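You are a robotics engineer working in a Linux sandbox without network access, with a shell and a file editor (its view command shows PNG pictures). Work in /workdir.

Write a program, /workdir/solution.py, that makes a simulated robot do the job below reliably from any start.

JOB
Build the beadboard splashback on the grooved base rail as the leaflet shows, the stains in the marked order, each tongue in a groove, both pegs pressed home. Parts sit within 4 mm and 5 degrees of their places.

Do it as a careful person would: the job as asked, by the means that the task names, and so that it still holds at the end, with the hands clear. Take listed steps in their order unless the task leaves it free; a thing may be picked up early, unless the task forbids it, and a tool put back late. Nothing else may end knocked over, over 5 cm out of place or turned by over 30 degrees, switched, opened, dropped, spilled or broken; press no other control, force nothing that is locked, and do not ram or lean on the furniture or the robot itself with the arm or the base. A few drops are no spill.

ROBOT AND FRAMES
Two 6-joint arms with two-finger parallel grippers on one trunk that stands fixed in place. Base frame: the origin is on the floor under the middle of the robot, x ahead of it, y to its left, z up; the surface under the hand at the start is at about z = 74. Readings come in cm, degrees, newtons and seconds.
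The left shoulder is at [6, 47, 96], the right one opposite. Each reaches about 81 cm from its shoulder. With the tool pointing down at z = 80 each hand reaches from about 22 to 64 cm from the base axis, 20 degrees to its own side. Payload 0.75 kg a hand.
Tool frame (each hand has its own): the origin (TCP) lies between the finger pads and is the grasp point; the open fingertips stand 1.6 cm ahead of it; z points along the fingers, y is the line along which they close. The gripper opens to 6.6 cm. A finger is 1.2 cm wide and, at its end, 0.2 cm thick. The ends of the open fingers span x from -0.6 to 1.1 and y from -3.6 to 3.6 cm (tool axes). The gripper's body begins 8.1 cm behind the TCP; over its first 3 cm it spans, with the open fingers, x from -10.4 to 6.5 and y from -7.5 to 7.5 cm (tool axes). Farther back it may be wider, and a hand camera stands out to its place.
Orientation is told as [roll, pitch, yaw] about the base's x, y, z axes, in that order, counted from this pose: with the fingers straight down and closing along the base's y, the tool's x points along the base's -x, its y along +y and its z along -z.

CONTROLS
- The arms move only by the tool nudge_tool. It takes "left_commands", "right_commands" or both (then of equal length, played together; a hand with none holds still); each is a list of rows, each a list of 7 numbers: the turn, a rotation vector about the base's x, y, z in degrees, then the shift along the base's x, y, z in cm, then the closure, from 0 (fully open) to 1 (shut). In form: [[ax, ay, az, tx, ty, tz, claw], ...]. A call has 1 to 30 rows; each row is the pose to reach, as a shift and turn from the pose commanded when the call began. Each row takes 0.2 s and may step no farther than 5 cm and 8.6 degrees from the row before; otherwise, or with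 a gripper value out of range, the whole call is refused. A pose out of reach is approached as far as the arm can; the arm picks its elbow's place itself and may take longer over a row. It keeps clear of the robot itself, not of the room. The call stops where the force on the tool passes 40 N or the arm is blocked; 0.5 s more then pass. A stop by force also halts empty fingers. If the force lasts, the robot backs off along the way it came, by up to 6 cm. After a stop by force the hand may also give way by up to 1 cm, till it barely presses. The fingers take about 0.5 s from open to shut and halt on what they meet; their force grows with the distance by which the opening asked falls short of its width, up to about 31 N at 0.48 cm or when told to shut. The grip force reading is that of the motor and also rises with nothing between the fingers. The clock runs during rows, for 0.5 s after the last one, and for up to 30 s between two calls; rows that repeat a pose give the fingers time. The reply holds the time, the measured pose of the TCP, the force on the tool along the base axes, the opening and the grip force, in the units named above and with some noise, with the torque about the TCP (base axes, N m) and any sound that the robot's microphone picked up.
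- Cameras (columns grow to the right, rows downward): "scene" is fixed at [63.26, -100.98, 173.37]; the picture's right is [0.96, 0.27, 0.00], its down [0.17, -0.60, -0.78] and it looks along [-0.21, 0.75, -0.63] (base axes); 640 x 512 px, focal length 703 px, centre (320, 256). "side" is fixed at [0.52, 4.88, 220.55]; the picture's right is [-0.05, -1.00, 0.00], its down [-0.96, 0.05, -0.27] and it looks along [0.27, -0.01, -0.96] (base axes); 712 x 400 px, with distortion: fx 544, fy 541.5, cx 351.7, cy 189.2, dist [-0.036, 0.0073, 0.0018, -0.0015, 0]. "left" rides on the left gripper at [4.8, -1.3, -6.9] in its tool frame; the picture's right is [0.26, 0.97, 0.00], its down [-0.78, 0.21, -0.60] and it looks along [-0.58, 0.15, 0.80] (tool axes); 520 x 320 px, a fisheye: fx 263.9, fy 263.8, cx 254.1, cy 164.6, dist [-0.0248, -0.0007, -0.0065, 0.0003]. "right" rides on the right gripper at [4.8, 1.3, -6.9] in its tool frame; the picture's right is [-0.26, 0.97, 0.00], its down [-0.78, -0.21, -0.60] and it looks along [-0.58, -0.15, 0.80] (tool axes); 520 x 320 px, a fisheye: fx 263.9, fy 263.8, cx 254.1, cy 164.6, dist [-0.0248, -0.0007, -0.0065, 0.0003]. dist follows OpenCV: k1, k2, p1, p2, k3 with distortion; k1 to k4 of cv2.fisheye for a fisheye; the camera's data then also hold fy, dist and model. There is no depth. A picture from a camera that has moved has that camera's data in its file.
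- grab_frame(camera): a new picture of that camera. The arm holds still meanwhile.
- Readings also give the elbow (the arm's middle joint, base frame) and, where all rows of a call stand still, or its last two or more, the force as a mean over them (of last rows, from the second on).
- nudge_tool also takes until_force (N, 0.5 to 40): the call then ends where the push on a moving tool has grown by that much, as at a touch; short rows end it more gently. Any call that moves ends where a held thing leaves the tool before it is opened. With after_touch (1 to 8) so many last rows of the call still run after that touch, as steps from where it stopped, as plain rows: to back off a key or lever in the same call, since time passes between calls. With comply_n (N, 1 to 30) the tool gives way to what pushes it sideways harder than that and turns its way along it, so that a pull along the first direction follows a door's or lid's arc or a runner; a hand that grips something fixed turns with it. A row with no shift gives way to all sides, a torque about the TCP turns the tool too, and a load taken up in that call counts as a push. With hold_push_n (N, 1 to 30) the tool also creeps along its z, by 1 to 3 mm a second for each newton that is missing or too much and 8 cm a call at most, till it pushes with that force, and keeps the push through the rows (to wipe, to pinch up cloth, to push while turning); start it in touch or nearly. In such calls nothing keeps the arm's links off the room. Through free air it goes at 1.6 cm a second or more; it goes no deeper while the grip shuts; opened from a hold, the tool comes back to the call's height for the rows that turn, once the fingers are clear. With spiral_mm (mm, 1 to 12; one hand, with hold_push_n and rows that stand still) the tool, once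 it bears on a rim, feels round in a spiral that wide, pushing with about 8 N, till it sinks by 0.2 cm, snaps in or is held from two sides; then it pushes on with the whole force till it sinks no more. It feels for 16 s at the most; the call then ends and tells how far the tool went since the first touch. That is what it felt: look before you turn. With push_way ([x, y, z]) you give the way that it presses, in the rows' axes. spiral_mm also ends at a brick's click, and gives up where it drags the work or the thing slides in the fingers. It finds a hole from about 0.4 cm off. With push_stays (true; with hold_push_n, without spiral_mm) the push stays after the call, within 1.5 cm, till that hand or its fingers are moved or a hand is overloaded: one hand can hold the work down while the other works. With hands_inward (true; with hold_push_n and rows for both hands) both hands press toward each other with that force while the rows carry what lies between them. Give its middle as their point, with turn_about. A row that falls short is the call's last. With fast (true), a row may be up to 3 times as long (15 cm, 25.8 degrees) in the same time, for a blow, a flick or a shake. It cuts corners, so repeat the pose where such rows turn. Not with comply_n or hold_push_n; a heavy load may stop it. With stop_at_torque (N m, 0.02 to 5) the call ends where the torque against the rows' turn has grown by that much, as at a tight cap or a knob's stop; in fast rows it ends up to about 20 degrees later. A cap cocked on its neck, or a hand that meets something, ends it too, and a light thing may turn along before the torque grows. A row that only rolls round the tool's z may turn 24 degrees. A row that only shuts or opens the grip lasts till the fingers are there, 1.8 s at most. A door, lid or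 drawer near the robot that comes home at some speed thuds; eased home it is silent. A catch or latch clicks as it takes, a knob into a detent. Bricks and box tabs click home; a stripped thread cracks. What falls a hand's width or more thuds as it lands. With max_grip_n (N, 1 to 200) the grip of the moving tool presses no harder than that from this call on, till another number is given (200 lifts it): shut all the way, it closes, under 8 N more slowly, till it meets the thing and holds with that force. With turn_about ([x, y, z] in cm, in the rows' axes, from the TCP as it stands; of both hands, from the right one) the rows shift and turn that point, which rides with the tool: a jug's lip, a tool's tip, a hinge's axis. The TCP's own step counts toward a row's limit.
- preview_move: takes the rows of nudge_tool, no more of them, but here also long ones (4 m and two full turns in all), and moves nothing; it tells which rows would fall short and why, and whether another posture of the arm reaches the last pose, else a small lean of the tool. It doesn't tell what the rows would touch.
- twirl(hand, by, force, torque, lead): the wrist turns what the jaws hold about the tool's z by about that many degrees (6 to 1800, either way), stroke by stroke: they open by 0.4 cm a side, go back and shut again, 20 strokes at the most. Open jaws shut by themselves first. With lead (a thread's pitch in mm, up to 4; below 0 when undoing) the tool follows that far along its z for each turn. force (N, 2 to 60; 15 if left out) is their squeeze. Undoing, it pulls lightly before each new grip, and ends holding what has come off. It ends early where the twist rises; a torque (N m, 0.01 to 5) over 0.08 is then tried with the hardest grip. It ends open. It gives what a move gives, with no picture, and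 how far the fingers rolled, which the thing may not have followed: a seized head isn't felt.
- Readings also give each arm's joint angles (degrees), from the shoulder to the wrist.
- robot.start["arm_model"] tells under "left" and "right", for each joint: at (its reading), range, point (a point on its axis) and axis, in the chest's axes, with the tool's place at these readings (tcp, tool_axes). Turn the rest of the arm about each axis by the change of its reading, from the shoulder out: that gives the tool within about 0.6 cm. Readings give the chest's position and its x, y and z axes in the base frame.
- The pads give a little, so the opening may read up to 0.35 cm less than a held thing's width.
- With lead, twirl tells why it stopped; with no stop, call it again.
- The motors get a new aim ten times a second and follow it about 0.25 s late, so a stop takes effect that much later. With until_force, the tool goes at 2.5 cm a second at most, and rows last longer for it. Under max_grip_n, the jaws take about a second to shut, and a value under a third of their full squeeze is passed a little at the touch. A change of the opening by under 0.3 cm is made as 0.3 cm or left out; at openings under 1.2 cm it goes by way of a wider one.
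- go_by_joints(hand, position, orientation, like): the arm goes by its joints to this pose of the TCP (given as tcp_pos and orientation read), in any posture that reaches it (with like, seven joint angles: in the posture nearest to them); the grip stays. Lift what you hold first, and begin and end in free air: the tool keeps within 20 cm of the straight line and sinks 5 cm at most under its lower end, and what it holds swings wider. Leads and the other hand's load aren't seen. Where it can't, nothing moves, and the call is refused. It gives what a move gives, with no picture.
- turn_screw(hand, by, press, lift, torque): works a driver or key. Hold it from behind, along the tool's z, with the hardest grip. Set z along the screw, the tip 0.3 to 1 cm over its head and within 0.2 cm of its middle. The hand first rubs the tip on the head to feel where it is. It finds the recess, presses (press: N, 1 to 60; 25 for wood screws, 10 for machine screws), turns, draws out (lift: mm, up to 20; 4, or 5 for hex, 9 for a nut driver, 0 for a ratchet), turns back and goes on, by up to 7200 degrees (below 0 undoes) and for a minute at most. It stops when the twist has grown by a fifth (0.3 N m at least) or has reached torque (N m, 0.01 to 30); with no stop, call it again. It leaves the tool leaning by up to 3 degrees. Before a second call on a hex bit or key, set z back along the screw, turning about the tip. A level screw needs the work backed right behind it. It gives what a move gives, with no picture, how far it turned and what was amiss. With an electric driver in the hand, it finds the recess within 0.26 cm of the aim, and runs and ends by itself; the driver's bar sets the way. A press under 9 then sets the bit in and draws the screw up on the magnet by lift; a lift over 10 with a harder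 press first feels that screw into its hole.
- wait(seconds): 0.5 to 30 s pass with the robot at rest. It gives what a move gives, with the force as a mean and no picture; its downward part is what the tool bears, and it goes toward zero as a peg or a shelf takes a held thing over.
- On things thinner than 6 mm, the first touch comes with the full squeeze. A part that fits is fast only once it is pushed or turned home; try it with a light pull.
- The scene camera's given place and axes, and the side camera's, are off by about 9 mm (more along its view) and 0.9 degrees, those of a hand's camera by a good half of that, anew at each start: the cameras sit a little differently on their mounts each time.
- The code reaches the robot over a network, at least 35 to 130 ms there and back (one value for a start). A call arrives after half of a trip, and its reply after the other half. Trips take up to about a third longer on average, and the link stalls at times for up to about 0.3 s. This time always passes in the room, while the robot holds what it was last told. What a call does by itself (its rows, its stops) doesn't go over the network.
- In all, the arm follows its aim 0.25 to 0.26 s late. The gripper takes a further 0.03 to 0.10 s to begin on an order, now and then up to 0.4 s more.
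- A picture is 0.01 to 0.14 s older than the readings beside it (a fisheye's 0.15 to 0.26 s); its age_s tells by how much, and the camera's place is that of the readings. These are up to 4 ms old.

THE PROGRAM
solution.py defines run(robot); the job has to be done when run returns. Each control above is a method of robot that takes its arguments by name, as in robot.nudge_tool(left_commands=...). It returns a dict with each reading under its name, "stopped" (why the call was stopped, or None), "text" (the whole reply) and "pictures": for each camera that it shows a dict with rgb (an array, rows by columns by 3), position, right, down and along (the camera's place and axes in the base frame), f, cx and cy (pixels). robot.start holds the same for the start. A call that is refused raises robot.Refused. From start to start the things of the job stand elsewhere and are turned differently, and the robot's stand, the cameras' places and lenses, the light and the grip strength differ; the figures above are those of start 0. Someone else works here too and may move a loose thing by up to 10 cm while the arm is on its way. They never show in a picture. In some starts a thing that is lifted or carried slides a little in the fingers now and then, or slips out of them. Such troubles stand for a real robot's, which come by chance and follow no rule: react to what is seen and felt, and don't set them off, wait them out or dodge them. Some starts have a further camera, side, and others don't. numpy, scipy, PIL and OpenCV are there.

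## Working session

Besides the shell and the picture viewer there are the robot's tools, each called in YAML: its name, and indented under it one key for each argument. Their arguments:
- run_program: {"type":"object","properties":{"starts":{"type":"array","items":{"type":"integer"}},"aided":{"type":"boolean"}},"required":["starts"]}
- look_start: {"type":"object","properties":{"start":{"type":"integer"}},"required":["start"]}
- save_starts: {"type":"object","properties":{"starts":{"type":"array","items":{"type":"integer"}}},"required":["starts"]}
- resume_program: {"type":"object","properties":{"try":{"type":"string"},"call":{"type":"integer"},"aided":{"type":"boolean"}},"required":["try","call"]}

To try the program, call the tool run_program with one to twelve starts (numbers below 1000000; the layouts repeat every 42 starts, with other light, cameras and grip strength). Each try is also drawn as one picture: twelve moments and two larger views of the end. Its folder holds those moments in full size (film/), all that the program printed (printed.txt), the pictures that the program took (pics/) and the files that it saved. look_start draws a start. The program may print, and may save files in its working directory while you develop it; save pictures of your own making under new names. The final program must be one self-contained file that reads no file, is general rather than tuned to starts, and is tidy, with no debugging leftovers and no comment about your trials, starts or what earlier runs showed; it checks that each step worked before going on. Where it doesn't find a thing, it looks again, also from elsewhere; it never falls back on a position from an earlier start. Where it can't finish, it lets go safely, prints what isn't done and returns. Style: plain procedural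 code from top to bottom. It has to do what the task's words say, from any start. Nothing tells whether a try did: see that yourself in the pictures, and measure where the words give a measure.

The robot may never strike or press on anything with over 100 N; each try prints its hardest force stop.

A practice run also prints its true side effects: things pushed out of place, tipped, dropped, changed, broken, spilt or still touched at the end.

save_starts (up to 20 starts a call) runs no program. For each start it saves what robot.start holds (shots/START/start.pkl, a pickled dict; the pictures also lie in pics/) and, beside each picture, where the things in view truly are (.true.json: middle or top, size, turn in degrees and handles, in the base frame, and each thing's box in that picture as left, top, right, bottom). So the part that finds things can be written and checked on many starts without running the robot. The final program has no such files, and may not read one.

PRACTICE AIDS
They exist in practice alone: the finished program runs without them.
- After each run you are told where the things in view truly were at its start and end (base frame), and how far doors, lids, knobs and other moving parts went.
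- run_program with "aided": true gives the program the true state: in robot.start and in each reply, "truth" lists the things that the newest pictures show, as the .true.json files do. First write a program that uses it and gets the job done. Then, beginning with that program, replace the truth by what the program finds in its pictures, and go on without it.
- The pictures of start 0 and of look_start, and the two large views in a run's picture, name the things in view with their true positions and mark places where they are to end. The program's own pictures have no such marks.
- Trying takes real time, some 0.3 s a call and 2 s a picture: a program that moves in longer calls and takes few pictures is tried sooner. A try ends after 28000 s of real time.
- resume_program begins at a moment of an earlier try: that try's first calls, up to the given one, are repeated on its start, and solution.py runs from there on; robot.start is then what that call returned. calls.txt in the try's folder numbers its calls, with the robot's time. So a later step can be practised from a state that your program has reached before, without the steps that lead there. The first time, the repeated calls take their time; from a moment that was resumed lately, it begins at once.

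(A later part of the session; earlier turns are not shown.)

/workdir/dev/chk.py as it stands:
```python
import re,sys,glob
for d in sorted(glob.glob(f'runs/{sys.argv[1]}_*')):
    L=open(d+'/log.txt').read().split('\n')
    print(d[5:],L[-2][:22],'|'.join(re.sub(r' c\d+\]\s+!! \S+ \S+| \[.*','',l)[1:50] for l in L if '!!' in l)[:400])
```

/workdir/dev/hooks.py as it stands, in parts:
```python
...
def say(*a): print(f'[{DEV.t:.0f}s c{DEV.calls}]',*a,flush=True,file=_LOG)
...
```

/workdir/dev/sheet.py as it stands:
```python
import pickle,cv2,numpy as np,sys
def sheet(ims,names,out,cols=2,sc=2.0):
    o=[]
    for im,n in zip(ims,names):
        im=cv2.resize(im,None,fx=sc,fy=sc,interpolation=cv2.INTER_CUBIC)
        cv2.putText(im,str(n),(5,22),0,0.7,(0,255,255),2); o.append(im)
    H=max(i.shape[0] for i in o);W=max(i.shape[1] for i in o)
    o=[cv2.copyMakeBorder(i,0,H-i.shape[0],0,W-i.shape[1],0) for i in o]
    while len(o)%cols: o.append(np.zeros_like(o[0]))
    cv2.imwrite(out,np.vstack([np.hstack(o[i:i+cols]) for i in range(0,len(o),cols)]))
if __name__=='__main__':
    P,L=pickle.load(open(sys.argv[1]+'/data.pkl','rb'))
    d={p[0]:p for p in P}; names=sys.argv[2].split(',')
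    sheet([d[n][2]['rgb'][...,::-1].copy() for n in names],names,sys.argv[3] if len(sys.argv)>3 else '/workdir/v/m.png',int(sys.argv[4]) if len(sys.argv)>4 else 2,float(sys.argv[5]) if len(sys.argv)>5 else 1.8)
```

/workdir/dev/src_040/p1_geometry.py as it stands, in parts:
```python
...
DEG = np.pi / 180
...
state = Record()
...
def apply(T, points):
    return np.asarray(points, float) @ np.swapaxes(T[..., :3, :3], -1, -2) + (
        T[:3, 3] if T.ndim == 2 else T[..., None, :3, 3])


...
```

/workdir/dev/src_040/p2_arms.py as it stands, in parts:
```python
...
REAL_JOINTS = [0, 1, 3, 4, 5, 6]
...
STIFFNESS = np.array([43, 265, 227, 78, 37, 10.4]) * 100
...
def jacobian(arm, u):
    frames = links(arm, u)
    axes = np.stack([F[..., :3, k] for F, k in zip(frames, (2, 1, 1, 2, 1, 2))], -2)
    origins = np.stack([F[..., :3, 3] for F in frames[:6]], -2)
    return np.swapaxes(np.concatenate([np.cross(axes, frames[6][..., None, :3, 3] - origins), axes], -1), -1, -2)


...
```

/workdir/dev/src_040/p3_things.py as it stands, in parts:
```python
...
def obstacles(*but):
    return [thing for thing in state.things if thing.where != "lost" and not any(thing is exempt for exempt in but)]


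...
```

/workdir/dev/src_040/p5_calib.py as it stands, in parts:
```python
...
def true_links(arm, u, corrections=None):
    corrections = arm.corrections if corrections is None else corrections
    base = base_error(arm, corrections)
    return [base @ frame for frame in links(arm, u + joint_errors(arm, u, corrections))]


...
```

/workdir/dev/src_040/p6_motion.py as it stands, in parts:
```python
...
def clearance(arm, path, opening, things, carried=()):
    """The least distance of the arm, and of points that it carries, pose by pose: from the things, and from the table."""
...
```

```bash
cd /workdir; ls runs/040_start356 runs/040_start356/pics | head -30; grep -v "nudge_tool$\|grab_frame$" runs/040_start356/calls.txt | head -20;  grep -v "nudge_tool$\|grab_frame$" runs/040_start350/calls.txt | head; grep -v "nudge_tool$\|grab_frame$" runs/040_start362/calls.txt | head; python3 dev/chk.py 037 | cut -c1-200 | head -60
```

```text
runs/040_start356:
calls.txt
film
film.png
pics
printed.txt
solution.py

runs/040_start356/pics:
000_left.json
000_left.png
000_right.json
000_right.png
000_scene.json
000_scene.png
000_side.json
000_side.png
004_left.json
004_left.png
006_left.json
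006_left.png
009_left.json
009_left.png
011_left.json
011_left.png
013_left.json
013_left.png
018_left.json
018_left.png
022_right.json
037_start253 [2836s c1142] end cpu  1727s a thing on the table has been moved|2072s the peg is not to be seen in its place|2188s the peg is no longer where it was|2261s the peg is nowhere to be seen|2
037_start256 [1499s c589] end cpu 1 
037_start258 [1877s c724] end cpu 2 196s a thing on the table has been moved|351s a thing on the table has been moved
037_start263 [2299s c857] end cpu 3 199s the arm did not get where it was sent|205s the arm did not get where it was sent|212s the arm did not get where it was sent|222s the arm did not get where it w
037_start268 [1480s c594] end cpu 1 
037_start271 [1758s c743] end cpu 1 1274s the board does not go in
037_start274 [1669s c709] end cpu 1 
037_start277 [2128s c814] end cpu 2 635s the tongued post is no longer where it was|696s the tongued post slipped out of the fingers
037_start279 [1543s c632] end cpu 1 
037_start283 [1935s c785] end cpu 1 
037_start284 [1786s c696] end cpu 2 1003s a board jams in the slot
037_start291 [1591s c633] end cpu 1 
```

View /workdir/runs/040_start356/film.png

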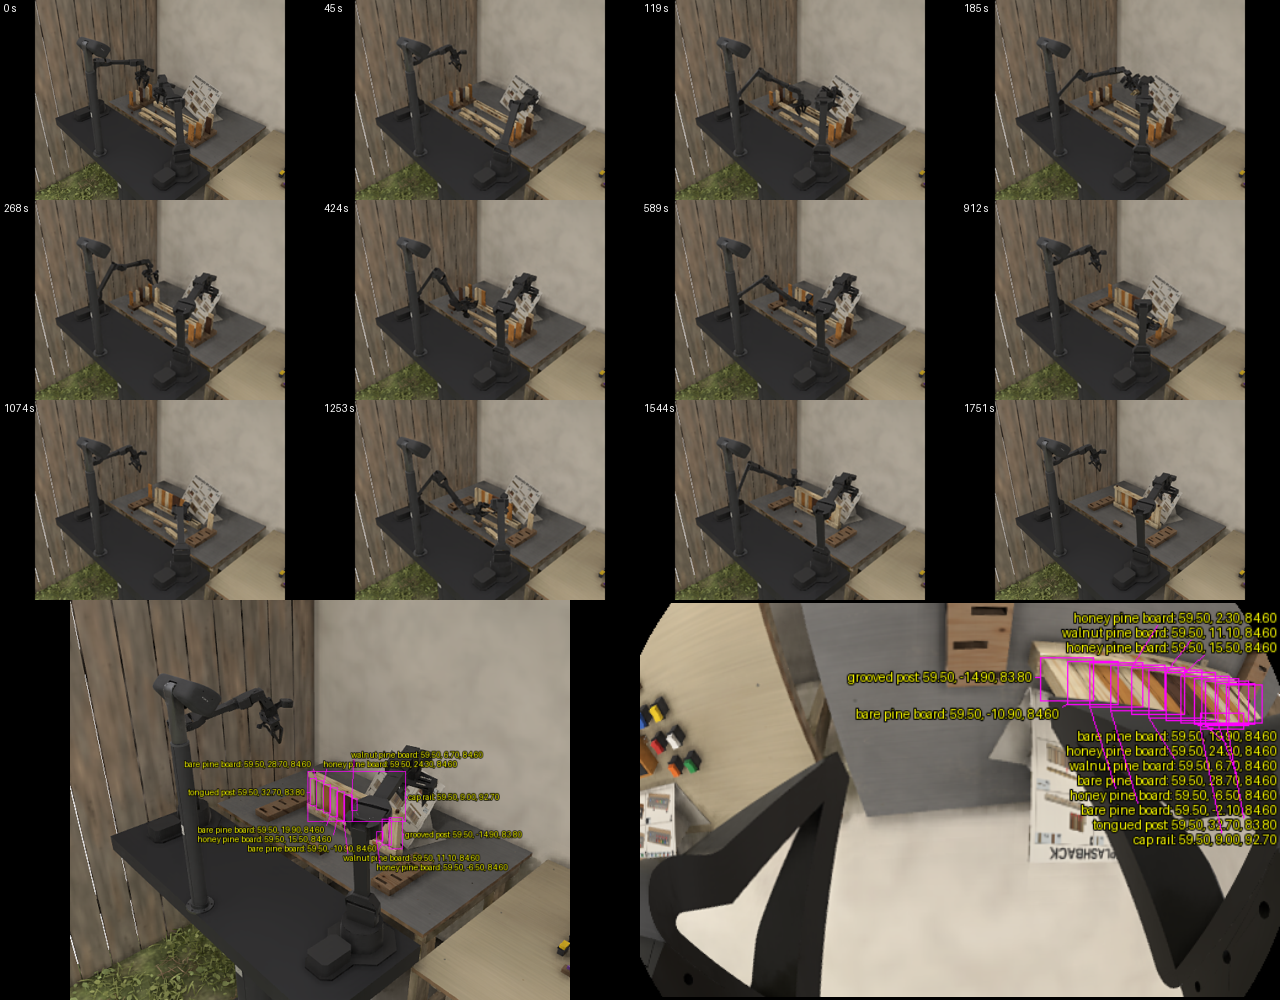

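```bash
cd /workdir; grep -n -i "stop" runs/037_start*/log.txt | cut -c1-260 | head -30; cat dev/full.py | head -70
```

```text
runs/037_start277/log.txt:94:[696s c241] STOP stopped in row 5 (right hand): the held thing left the tool; the commanded  [[18.0, -8.0, 0.0, 84.0, 0.0, 86.0, -0.0], [62.0, 42.0, 0.0, 75.0, 1.0, 64.0, 156.0]]
runs/037_start284/log.txt:158:[913s c334] STOP stopped in row 28 (left hand): the force on the tool passed its limit at 40 [[48.0, 55.0, 0.0, 84.0, -119.0, 46.0, 148.0]]
runs/037_start284/log.txt:178:[1001s c371] STOP stopped in row 16 (right hand): the force on the tool passed its limit at 4 [[45.0, 54.0, 0.0, 75.0, -95.0, 32.0, 90.0]]
runs/037_start284/log.txt:186:[1033s c378] STOP stopped in row 19 (right hand): the force on the tool passed its limit at 5 [[49.0, 67.0, 0.0, 49.0, -81.0, 21.0, -18.0]]
runs/037_start284/log.txt:202:[1115s c408] STOP stopped in row 12 (right hand): the force on the tool passed its limit at 4 [[50.0, 64.0, 0.0, 54.0, -76.0, 36.0, 129.0]]
runs/037_start284/log.txt:223:[1207s c445] STOP stopped in row 13 (right hand): the force on the tool passed its limit at 4 [[46.0, 57.0, 0.0, 68.0, -90.0, 32.0, 114.0]]
import traceback as _tb
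def _d(x):
    if hasattr(x,'kind'): return f'{x.kind}{"/"+x.stain if getattr(x,"stain",None) else ""}@{apply(inv(state.fixture.T),x.T[:3,3]).round(1)}'
    if hasattr(x,'shoulder'): return x.name
    if isinstance(x,list) and x and hasattr(x[0],'shoulder'): return '+'.join(a.name for a in x)
    return x if np.isscalar(x) else '.'
def logged(name):
    f=globals()[name]
    def g(*a,**k):
        say('>',name,*[_d(x) for x in a])
        try: return f(*a,**k)
        except Exception as e:
            if not getattr(e,'told',0): e.told=1; DEV.bad=getattr(DEV,'bad',[])+[f'{DEV.t:.0f}s {e}']; say('  !!',name,type(e).__name__,e,[f'{x.name}:{x.lineno}' for x in _tb.extract_tb(e.__traceback__)[1:]])
            raise
    g.__name__=name; globals()[name]=g
for _n in 'build free_hands stand_post set_board put_cap set_peg park_cap park_post park_peg sweep_peg rack_again search recover hand_over pick_up press_down push_board take_peg start_peg settle_groove settle_tongue lay_down set_aside put_down take_cap'.split(): logged(_n)
_att=attempt
DEV.depth=0; DEV.step=0
def attempt(action,thing,*d):
    if DEV.depth==0: DEV.step+=1; save_state(f's{DEV.step:02d}')
    DEV.depth+=1
    try: return _att(action,thing,*d)
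    finally: DEV.depth-=1
_stock=take_stock
def take_stock():
    m=_stock(); say('marks',m); say('things',*[_d(t)+':'+t.where for t in state.things]); state.marks=m; return m
_insp=inspect
def inspect(t,g,s):
    r=_insp(t,g,s); say('inspect',t.kind,np.array(r)); return r
_ttf=fit_tongue
def fit_tongue(*a): r=_ttf(*a); say('tongue lead',f'{r:.2f}'); return r
_ig=is_gone
def is_gone(s,t):
    r=_ig(s,t)
    if r: say('GONE',_d(t),dump(s,[t],'gone'))
    return r
_fot=find_on_table
def find_on_table(s,t,fallen=False):
    if fallen and t.kind!='peg' and len(s)<5:
        rb=state.robot; state.robot=None; _pk.dump((state,[vars(x) for x in s],[x is t for x in state.things].index(True)),open(f'search{DEV.n+1:03d}.pkl','wb')); state.robot=rb
    q=DEV.quiet; DEV.quiet=True; r=_fot(s,t,fallen); DEV.quiet=q; say('find',_d(t),r,t.T[2,:3],[dump(x,[t],'found') for x in nearest_shots(s,t,1)]); return r
_gs=groove_shade
def groove_shade(s,t):
    r=_gs(s,t); say('groove',r,dump(s,[t],'groove')); return r
_sf=set_fingers
def set_fingers(arms,o):
    e=[gap(tool_pose(a),aimed_pose(a))*D6 for a in arms]; ch=arms[0].opening!=o; _sf(arms,o)
    if o==0 and ch and arms[0].width>.05: say('  shut',*e,[a.width for a in arms])
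_fr=find_route
def find_route(arm,goal):
    p=_fr(arm,goal)
    if p is None: say('  no route',arm.name,arm.joints/DEG,goal/DEG,free_way(arm,np.array([arm.joints,goal])))
    else:
        c=free_way(arm,p)
        if c.min()<.4: say('  tight',arm.name,len(p),c[:12],c[-4:])
    return p
_fo=follow
def follow(arms,way,*a):
    r=_fo(arms,way,*a); say('  follow',r,*[gap(tool_pose(a)@a.grip,way[0])*D6 for a in arms],arms[0].wrench[:3]); return r
_fh=find_hole
def find_hole(s,n):
    r=_fh(s,n); say('  hole',apply(inv(n),r),[dump(x,[state.fixture,holders()[0].held],'hole') for x in s]); return r
_cu=come_up
def come_up(arm,T,way,*a):
    r=_cu(arm,T,way,*a); DEV.press=(T,way); say('  come_up',arm.name,f'{r:.2f}',arm.wrench[:3]); return r
_gl=glide
def glide(arms,paths,pace=3.0,touching=False):
    r=_gl(arms,paths,pace,touching)
    if __import__('sys')._getframe(1).f_code.co_name=='press_down': say('  press',gap(tool_pose(arms[0]),DEV.press[0])*D6,arms[0].wrench[:3])
    return r
```

```bash
cd /workdir; cat dev/hooks.py | head -60; cat dev/mk.sh; ls runs/040_start356/pics | wc -l; cat runs/040_start356/pics/022_right.json; head -30 runs/040_start356/calls.txt
```

```text
# ---- development hooks
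import pickle as _pk, os as _os
np.set_printoptions(precision=2,suppress=True,linewidth=220)
D6=np.r_[1,1,1,1/DEG,1/DEG,1/DEG]
DEV=Record(n=0,t=0,truth={},calls=0,fits=[],quiet=False)
def untwist(T): return np.r_[T[:3, 3], Rotation.from_matrix(T[:3, :3]).as_rotvec()]
def P6(T,ref): return untwist(inv(ref)@T)*D6
_LOG=open('log.txt','w')
def say(*a): print(f'[{DEV.t:.0f}s c{DEV.calls}]',*a,flush=True,file=_LOG)
class Spy:
    def __init__(s,r): s.r=r; s.start=r.start; s.Refused=r.Refused; s.note(r.start)
    def note(s,r):
        DEV.t=r.get('t',DEV.t); DEV.last=r
        if 'truth' in r: DEV.tr=r['truth']
    def __getattr__(s,k):
        f=getattr(s.r,k)
        def g(*a,**kw):
            DEV.calls+=1; r=f(*a,**kw); s.note(r)
            if r.get('stopped'): say('STOP',r['stopped'][:75],[np.round(r[h+'_joint angles']).tolist() for h in('left','right') if h in r['stopped']])
            if any(w in r['text'] for w in('short','reach','itself','clear')): say('TEXT',[l for l in r['text'].split('\n') if ' ' in l.split(':')[0] and not l.startswith(('left_','right_','chest'))])
            if 'sound' in r: say('SOUND',r['sound'])
            return r
        return g
def truth_pose(x):
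    n=x['name']; a=x['yaw']*DEG; c=x['centre']
    if 'board' in n: return 'board',shift(*c)@spin(2,a)
    if 'post' in n: return n,shift(*c)@spin(2,a)@spin(0,np.pi/2)@shift(-.2*(n[0]=='t'))
    if 'cap' in n: return 'cap',shift(*c)@spin(2,a)
    if 'peg' in n: return 'peg',shift(*c)@spin(2,a)@spin(0,np.pi/2)
    return None,None
def drawn(shot,things,sc=1.5):
    im=np.clip(shot.rgb[...,::-1],0,255).astype(np.uint8)
    im[shot.for_edges==0,0]=np.minimum(im[shot.for_edges==0,0].astype(int)+35,255)
    im=cv2.resize(im,None,fx=sc,fy=sc,interpolation=cv2.INTER_CUBIC)
    for t in things:
        P,uv,n,plain,w=outline(shot,t)
        for u,s in zip(uv,plain): cv2.circle(im,tuple(int(x) for x in ((u+.5)*sc-.5)*16),10,(0,0,255) if t.kind=='fixture' else (0,255,0) if s else (255,80,0),-1,cv2.LINE_AA,4)
    return im
def dump(shot,things,tag):
    DEV.n+=1; im=drawn(shot,things); cv2.putText(im,f'{DEV.n} {tag}',(5,18),0,.55,(0,255,255),1,cv2.LINE_AA); cv2.imwrite(f'f{DEV.n:03d}.jpg',im,[1,88]); return DEV.n
_fit=fit_outline
def fit_outline(shots,thing,mover,cov):
    T0=mover.T.copy(); r=_fit(shots,thing,mover,cov)
    if mover is thing and thing.kind!='fixture' and not DEV.quiet:
        ns=[dump(s,[state.fixture,thing],f'{thing.kind} {r.share:.2f}') for s in shots]
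        say('fit',thing.kind,thing.where,ns,f'{r.share:.2f} L{r.length:.0f}',P6(thing.T,T0))
    return r
def truth_near(thing):
    DEV.tr=[]; state.robot.grab_frame(camera='scene')
    c=[x for x in DEV.tr if thing.kind.split()[-1] in x['name']]
    if not c: return None
    x=min(c,key=lambda x:norm(x['centre']-thing.T[:3,3])); return apply(inv(state.fixture.T),x['centre']),x['yaw'],x['tilt']
def save_state(name):
    r=state.robot; state.robot=None; _pk.dump((state,DEV.calls),open(name+'.pkl','wb')); state.robot=r; say('saved',name)
def load_state(path,robot):
    s,n=_pk.load(open(path,'rb')); vars(state).update(vars(s)); state.robot=Spy(robot); DEV.calls=n
def begin_aided(robot):
    state.robot=Spy(robot); st=robot.start
    state.arms=[make_arm(st,h) for h in('left','right')]
    for a in state.arms: begin_calibration(a,st['pictures'][a.name])
#!/bin/bash
cd /workdir; cat src/p*.py dev/hooks.py "$@" > solution.py; python3 -m py_compile solution.py
292
{"position": [42.2, -11.0, 104.35], "right": [0.8775, 0.4518, 0.1606], "down": [0.371, -0.8519, 0.3697], "along": [0.3039, -0.2649, -0.9152], "f": 263.9, "cx": 254.1, "cy": 164.6, "fy": 263.8, "dist": [-0.0248, -0.0007, -0.0065, 0.0003], "model": "fisheye", "age_s": 0.182}1 4.5 s nudge_tool
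2 6.7 s nudge_tool
3 7.1 s grab_frame
4 10.5 s nudge_tool
5 10.9 s grab_frame
6 15.1 s nudge_tool
7 15.4 s grab_frame
8 17.5 s nudge_tool
9 17.8 s grab_frame
10 20.0 s nudge_tool
11 20.5 s grab_frame
12 24.4 s nudge_tool
13 28.2 s nudge_tool
14 28.6 s grab_frame
15 32.7 s nudge_tool
16 36.7 s nudge_tool
17 37.1 s grab_frame
18 40.3 s nudge_tool
19 40.7 s grab_frame
20 45.2 s nudge_tool
21 45.5 s grab_frame
22 47.6 s nudge_tool
23 47.9 s grab_frame
24 50.2 s nudge_tool
25 50.5 s grab_frame
26 56.5 s nudge_tool
27 56.9 s grab_frame
28 72.0 s nudge_tool
29 72.4 s grab_frame
30 76.4 s nudge_tool
```

```bash
cd /workdir; sed -n 150,230p runs/037_start284/log.txt | cut -c1-220
```

```text
[848s c316] > push_board board/walnut@[13.  -0.3 10.6] . 2.4 0.5
[850s c317]   tight left 99 [-1.13 -0.68 -0.4   0.16  0.77  1.41  1.9   1.89  1.47  1.22  1.19  1.38] [3. 3. 3. 3.]
[877s c323]   come_up right 0.10 [-7.2 -8.6  5.9]
[889s c328] fit board panel [83] 1.00 L91 [-0.16 -0.03  0.06  0.16  0.08 -0.02]
[889s c328]   wood board walnut 1.00 1.00 9834
[889s c328] inspect board [4.74 0.06 0.18]
[889s c328] > push_board board/walnut@[ 2.6 -0.  10.7] . 2.8 0.8
[907s c333]   come_up left 0.46 [  7.6 -10.4  -7.6]
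[913s c334] STOP stopped in row 28 (left hand): the force on the tool passed its limit at 40 [[48.0, 55.0, 0.0, 84.0, -119.0, 46.0, 148.0]]
[913s c334]   rub 0.8955610752423149 1.893311997505023
[920s c338] fit board panel [84] 0.90 L91 [ 0.48  0.05 -0.   -0.35 -0.01  0.  ]
[920s c338]   wood board walnut 0.90 1.00 10048
[920s c338] inspect board [ 0.49 -0.    0.35]
[920s c338] > push_board board/walnut@[-1.6  0.1 10.6] . 3.2 0.4
[926s c341]   come_up left 0.04 [  9.9 -12.9  -6.7]
[933s c342]   rub 1.0364828916431772 14.353891574731907
[939s c346] fit board panel [85] 1.00 L91 [-0.02 -0.02 -0.    0.13 -0.19  0.  ]
[939s c346]   wood board walnut 1.00 1.00 9830
[939s c346] inspect board [ 0.03 -0.    0.24]
[939s c346] saved s12
[939s c346] > set_board board/walnut@[36.9 -2.9  8.5] 5
[945s c347] > pick_up right board/walnut@[36.9 -2.9  8.5] .
[955s c351] fit board rack [86] 0.97 L77 [-0.02 -0.01  0.    0.03  0.01 -0.35]
[959s c354]   shut [ 0.06 -0.1  -0.06  0.08 -0.14 -0.04] [1.07]
[969s c359] fit board hand [87, 88] 0.86 L143 [ 0.02  0.02 -0.03 -0.26  0.    0.5 ]
[976s c363]   follow True [0.   0.15 0.13 0.26 0.23 0.14] [ 0.7 -0.6  3.8]
[976s c364] fit board hand [89] 0.98 L60 [-0.02  0.04 -0.03  0.51 -0.19  0.64]
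[979s c366] > push_board board/walnut@[17.1  0.  10.6] . 2.4 0.5
[1001s c371] STOP stopped in row 16 (right hand): the force on the tool passed its limit at 4 [[45.0, 54.0, 0.0, 75.0, -95.0, 32.0, 90.0]]
[1001s c371]   come_up right 7.14 [-7.7 -6.7  6.7]
[1003s c372]   !! push_board Setback a board jams in the slot ['push_board:1863']
[1003s c372] > recover
[1003s c372]   tight right 98 [0.32 1.17 2.02 2.35 2.23 2.1  1.96 1.87 1.91 2.09 2.38 2.76] [3. 3. 3. 3.]
[1009s c373] > set_board board/walnut@[14.2  0.  10.6] 5
[1009s c373] > push_board board/walnut@[14.2  0.  10.6] . 2.4 0.5
[1029s c377]   come_up right 0.26 [-6.8 -8.2  5.9]
[1033s c378] STOP stopped in row 19 (right hand): the force on the tool passed its limit at 5 [[49.0, 67.0, 0.0, 49.0, -81.0, 21.0, -18.0]]
[1033s c378]   rub 0.07097448629411612 5.46105483459868
[1046s c383] fit board panel [90] 0.68 L91 [-0.08  0.03  0.05 -0.19  0.04 -0.  ]
[1046s c383] fit board panel [91] 0.67 L91 [-0.08  0.13  0.05 -0.94  0.07 -0.01]
[1046s c383]   wood board walnut 0.68 1.00 9821
[1046s c383] inspect board [0.09 0.05 0.2 ]
[1046s c383] saved s13
[1046s c383] > set_board board/honey@[ 36.9 -14.1   8.5] 6
[1046s c383] > pick_up right board/honey@[ 36.9 -14.1   8.5] .
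[1059s c387] fit board rack [92] 0.96 L77 [ 0.01 -0.    0.   -0.05  0.03  0.01]
[1064s c390]   shut [-0.16 -0.06 -0.14  0.13  0.39 -0.16] [1.07]
[1076s c395] fit board hand [93, 94] 0.85 L135 [ 0.01  0.01 -0.07 -0.06  0.04  0.6 ]
[1083s c399]   follow True [-0.01  0.02  0.17  0.53 -0.1  -0.1 ] [11.   4.5  5.7]
[1083s c400] fit board hand [95] 0.98 L62 [ 0.03  0.04 -0.05  0.42 -0.78  0.61]
[1086s c402] > push_board board/honey@[16.7  0.  10.6] . 2.4 0.5
[1112s c407]   come_up right 0.11 [ -8.4 -11.2   3.9]
[1115s c408] STOP stopped in row 12 (right hand): the force on the tool passed its limit at 4 [[50.0, 64.0, 0.0, 54.0, -76.0, 36.0, 129.0]]
[1115s c408]   rub -0.4721677251206512 6.552176516488624
[1122s c412] fit board panel [96] 1.00 L91 [-0.1  -0.06  0.06  0.32  0.05 -0.  ]
[1122s c412]   wood board honey 1.00 1.00 9836
[1122s c412] inspect board [0.38 0.06 0.33]
[1122s c412] > push_board board/honey@[ 7.1 -0.1 10.7] . 2.8 0.8
[1130s c415]   come_up right 0.09 [-11.8  -8.5   4.3]
[1136s c416]   rub 0.8015738672797132 -6.130351064978781
[1145s c420] fit board panel [97] 1.00 L91 [-0.06 -0.03  0.02  0.18 -0.03  0.  ]
[1145s c420]   wood board honey 1.00 1.00 9863
[1145s c420] inspect board [0.07 0.02 0.19]
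[1145s c420] saved s14
[1145s c420] > set_board board/bare@[34.5 -8.5  8.5] 7
[1145s c420] > pick_up right board/bare@[34.5 -8.5  8.5] .
[1154s c424] fit board rack [98] 0.95 L54 [-0.12 -0.04  0.   -0.06 -0.07 -0.83]
[1159s c427]   shut [-0.09 -0.07 -0.15 -0.14  0.5  -0.03] [1.07]
[1169s c432] fit board hand [99, 100] 0.87 L154 [ 0.11  0.08 -0.01  0.21 -0.03  1.14]
[1176s c436]   follow True [ 0.02  0.09  0.18 -0.25 -0.31  0.2 ] [2.4 0.5 3.2]
[1176s c437] fit board hand [101] 0.99 L69 [ 0.04  0.04  0.02  0.17 -0.27  0.38]
[1179s c439] > push_board board/bare@[21.   0.1 10.7] . 2.4 0.5
[1204s c444]   come_up right 0.14 [-7.3 -9.4  4.6]
[1207s c445] STOP stopped in row 13 (right hand): the force on the tool passed its limit at 4 [[46.0, 57.0, 0.0, 68.0, -90.0, 32.0, 114.0]]
[1207s c445]   rub -0.5702677705929136 -1.5080702889727615
[1213s c449] fit board panel [102] 0.96 L91 [-0.22 -0.04  0.06  0.21 -0.2  -0.  ]
[1213s c449]   wood board bare 0.96 0.99 9860
[1213s c449] inspect board [0.36 0.06 0.29]
[1213s c449] > push_board board/bare@[11.5 -0.  10.7] . 2.8 0.8
[1222s c452]   come_up right 0.02 [-9.5 -6.2  3.3]
[1228s c453]   rub 0.765320546884337 -2.201699776711226
```

```bash
cd /workdir; cat dev/common.py | head -40; cat > dev/t90.py <<'E'
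import pickle,sys
src=''.join(open(f).read() for f in sorted(__import__('glob').glob('src/p*.py')))
exec(src)
np.set_printoptions(precision=1,suppress=True,linewidth=200)
for pk,side,q in (('s11',0,[48,55,0,84,-119,46,148]),('s12',1,[45,54,0,75,-95,32,90]),('s12',1,[49,67,0,49,-81,21,-18]),('s13',1,[50,64,0,54,-76,36,129]),('s14',1,[46,57,0,68,-90,32,114])):
    s,n=pickle.load(open(f'runs/037_start284/{pk}.pkl','rb')); vars(state).update(vars(s))
    a=state.arms[side]; u=np.array(q)[REAL_JOINTS]*DEG*a.signs
    fr=true_links(a,u); P=inv(state.fixture.T)
    print(a.name,'tool',(P@fr[6])[:3,3],'x',(P@fr[6])[:3,0],'y',(P@fr[6])[:3,1],'z',(P@fr[6])[:3,2],'elbow',(P@fr[2])[:3,3],'wrist',(P@fr[4])[:3,3])
    out=[]
    for t in obstacles():
        c=clearance(a,u[None],0,[t])[:,0]
        if c[0]<2.5: out.append((t.kind,t.where,apply(P,t.T[:3,3]).round(0).tolist(),round(c[0],1)))
    print('   ',out,'table',c[1].round(1))
    J=jacobian(a,u); C=J@np.diag(1/STIFFNESS)@J.T
    R=P[:3,:3]; K=inv(R@C[:3,:3]@R.T); print('    K N/cm',K.ravel())
    print('    force per Nm', (R@inv(J.T)[:3]*100).ravel())
E
python3 dev/t90.py
```

```text
import pickle,json,time,sys,glob
sys.path.insert(0,'/workdir/dev')
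from sheet import sheet
for f in sorted(glob.glob('/workdir/src/p*.py')): exec(compile(open(f).read(),f,'exec'))
np.set_printoptions(precision=2,suppress=True,linewidth=200)
D6=np.r_[1,1,1,1/DEG,1/DEG,1/DEG]
def drawn(shot,things,sc=1.5,mask=False):
    im=np.clip(shot.rgb[...,::-1],0,255).astype(np.uint8)
    if mask: im[shot.usable==0,0]=120
    im=cv2.resize(im,None,fx=sc,fy=sc,interpolation=cv2.INTER_CUBIC)
    for t in things:
        P,uv,n,plain,w=outline(shot,t)
        for u,s in zip(uv,plain): cv2.circle(im,tuple(int(x) for x in ((u+.5)*sc-.5)*16),10,(0,255,0) if s else (255,80,0),-1,cv2.LINE_AA,4)
    return im
def truth_pose(x):
    n=x['name']; a=x['yaw']*DEG; c=x['centre']
    if 'board' in n: return 'board',shift(*c)@spin(2,a)
    if 'post' in n: return n,shift(*c)@spin(2,a)@spin(0,np.pi/2)@shift(-.2*(n[0]=='t'))
    if 'cap' in n: return 'cap',shift(*c)@spin(2,a)
    if 'peg' in n: return 'peg',shift(*c)@spin(2,a)@spin(0,np.pi/2)
    return None,None
def world_from_truth(tr,loose=True):
    b=np.array([x['centre'] for x in tr if 'board' in x['name']]); dx=round(b[:,0].min()-29.8); dy=round(b[:,1].max()-35.5)
    state.things=[]; state.fixture=add_thing('fixture',shift(49.5+dx,-1+dy,74)@spin(2,-np.pi/2),'fixed')
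    for x in tr:
        k,T=truth_pose(x)
        if k and (loose or k=='board'): add_thing(k,T,'rack' if k=='board' else 'table').stain=x['name'].split()[0]
    return dx,dy
def truth_of(s): return json.load(open(f'/workdir/shots/{s}/pics/000_side.true.json'))['things']
def fake_world(s):
    st=pickle.load(open(f'/workdir/shots/{s}/start.pkl','rb'))
    state.arms=[make_arm(st,h) for h in('left','right')]
    for a in state.arms:
        begin_calibration(a,st['pictures'][a.name]); a.joints=a.aim=np.array([-8*a.side,-5,85,0,85,0])*DEG
    return world_from_truth(truth_of(s))
def gname(g):
    z=g.G[:3,2]; t=np.degrees(np.arctan2(z[1-g.closing],-z[2])); return f"{'EF'[g.closing]}z{(g.G[2,3]):.0f}t{t:.0f}"

def load_survey(f):
    d=pickle.load(open(f,'rb')); place_fixture(d['fixture']); shots=[]
left tool [ 0.  -2.1  6.6] x [-0.  -0.3 -1. ] y [-1.   0.1 -0. ] z [ 0.1  1.  -0.3] elbow [-17.1 -34.3  34.2] wrist [ -2.3 -21.2  11.7]
    [('fixture', 'fixed', [0.0, 0.0, 0.0], np.float64(1.0)), ('cap', 'table', [-3.0, -14.0, 1.0], np.float64(0.8))] table 1.7
    K N/cm [11.9 16.1 -6.  16.1 24.7 -8.9 -6.  -8.9  7. ]
    force per Nm [-1.4  1.7 -4.  -3.5 -0.3  3.5  1.5  1.5 -3.7 -0.2 -1.9  1.9  0.  -2.6  1.2 -1.2 -0.7  1.7]
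right tool [17.7 -0.5  6. ] x [ 0.5 -0.4 -0.8] y [-0.9 -0.3 -0.4] z [-0.1  0.9 -0.5] elbow [ 36.6 -34.   35. ] wrist [ 20.1 -17.6  16.1]
    [('fixture', 'fixed', [0.0, 0.0, 0.0], np.float64(0.1))] table 3.3
    K N/cm [ 12.4 -17.    7.1 -17.   26.  -10.6   7.1 -10.6   8.4]
    force per Nm [-1.4 -2.   4.4 -4.8 -0.9  4.7 -1.4  2.  -4.4  2.7 -1.3 -4.3  0.  -2.3  0.7  2.5 -0.1 -2.9]
right tool [ 5.5 -0.4  6.1] x [0.8 0.5 0.3] y [ 0.5 -0.3 -0.8] z [-0.4  0.8 -0.5] elbow [ 33.7 -34.   28.5] wrist [ 13.3 -16.3  15.3]
    [('fixture', 'fixed', [0.0, 0.0, 0.0], np.float64(0.8)), ('cap', 'table', [-3.0, -14.0, 1.0], np.float64(1.9))] table 2.9
    K N/cm [ 32.  -34.   14.2 -34.   37.8 -15.5  14.2 -15.5   9.9]
    force per Nm [ -1.1  -3.6   7.7 -10.5  -1.6  10.7  -1.3   3.1  -6.6   8.8  -0.6 -10.1   0.   -2.3   1.2   2.9   0.2  -3.1]
right tool [10.5 -0.7  5.7] x [-0.5 -0.5 -0.7] y [-0.9  0.1  0.5] z [-0.1  0.8 -0.5] elbow [ 33.6 -34.7  30. ] wrist [ 13.3 -17.6  15.9]
    [('fixture', 'fixed', [0.0, 0.0, 0.0], np.float64(-0.2))] table 4.3
    K N/cm [ 12.2 -14.2   6.1 -14.2  18.5  -7.6   6.1  -7.6   7. ]
    force per Nm [-1.1 -3.3  6.9 -5.1 -1.9  5.6 -1.4  2.7 -5.7  3.8 -0.4 -5.5  0.  -2.3  1.   1.7  0.3 -2.1]
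right tool [15.3  0.3  6.4] x [-0.  -0.5 -0.9] y [-1.  -0.1  0.1] z [-0.1  0.9 -0.5] elbow [ 35.8 -33.9  33.5] wrist [ 18.1 -16.9  16.3]
    [('fixture', 'fixed', [0.0, 0.0, 0.0], np.float64(0.6))] table 3.8
    K N/cm [ 13.  -17.1   6.9 -17.1  25.   -9.8   6.9  -9.8   7.8]
    force per Nm [-1.3 -2.3  5.  -5.  -1.1  5.1 -1.4  2.2 -4.8  3.3 -1.1 -4.8  0.  -2.2  0.8  2.4  0.  -2.8]
```

```bash
cd /workdir; python3 - <<'E'
s=open('dev/hooks.py').read()
s=s.replace("say('STOP',r['stopped'][:75],","say('STOP',[x.name for x in __import__('traceback').extract_stack()[-7:-1] if x.name not in('g','send','glide','straight')],r['stopped'][:100],")
open('dev/hooks.py','w').write(s)
E
dev/mk.sh dev/full.py; tail -30 dev/full.py
```

```text
    r=_fh(s,n); say('  hole',apply(inv(n),r),[dump(x,[state.fixture,holders()[0].held],'hole') for x in s]); return r
_cu=come_up
def come_up(arm,T,way,*a):
    r=_cu(arm,T,way,*a); DEV.press=(T,way); say('  come_up',arm.name,f'{r:.2f}',arm.wrench[:3]); return r
_gl=glide
def glide(arms,paths,pace=3.0,touching=False):
    r=_gl(arms,paths,pace,touching)
    if __import__('sys')._getframe(1).f_code.co_name=='press_down': say('  press',gap(tool_pose(arms[0]),DEV.press[0])*D6,arms[0].wrench[:3])
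    return r
_ri=rub_in
def rub_in(arm,T,way,*a):
    _ri(arm,T,way,*a); say('  rub',gap(tool_pose(arm),T)[:3]@way,-arm.wrench[:3]@way)
_sa=steady_at
def steady_at(arm,T):
    r=_sa(arm,T); say('  steady',apply(arm.held.T,PEG_TIP)-apply(T,PEG_TIP),'aim',(r-T)[:3,3],'tilt',off_place(arm.held.T,T)[2]); return r
_pu=pick_up
def pick_up(arms,thing,grasps):
    if thing.kind=='peg':
        g=grasps[0]; c,x=g.G[:3,1],g.G[:3,0]
        say('  peggrasp',round(np.degrees(np.arctan2(abs(c[2]),abs(c[0])))),round(np.degrees(np.arcsin(abs(c[1])))),round(np.degrees(np.arcsin(x[1]))))
    _pu(arms,thing,grasps)
_run=run
def run(robot):
    t0=time.process_time()
    try: _run(Spy(robot))
    finally: say('end cpu',time.process_time()-t0,'rss',__import__('resource').getrusage(0).ru_maxrss//1024); print(str(getattr(DEV,'bad',[]))[:500])
_fas=fit_at_seat
def fit_at_seat(shots,thing,seat):
    r=_fas(shots,thing,seat); w=np.concatenate([s.wood[cover(s,[thing],-.1)&(s.usable>0)] for s in shots]); say('  wood',thing.kind,thing.stain,f'{r:.2f} {w.mean():.2f}',w.size); return r
logged('drag_clear')
```

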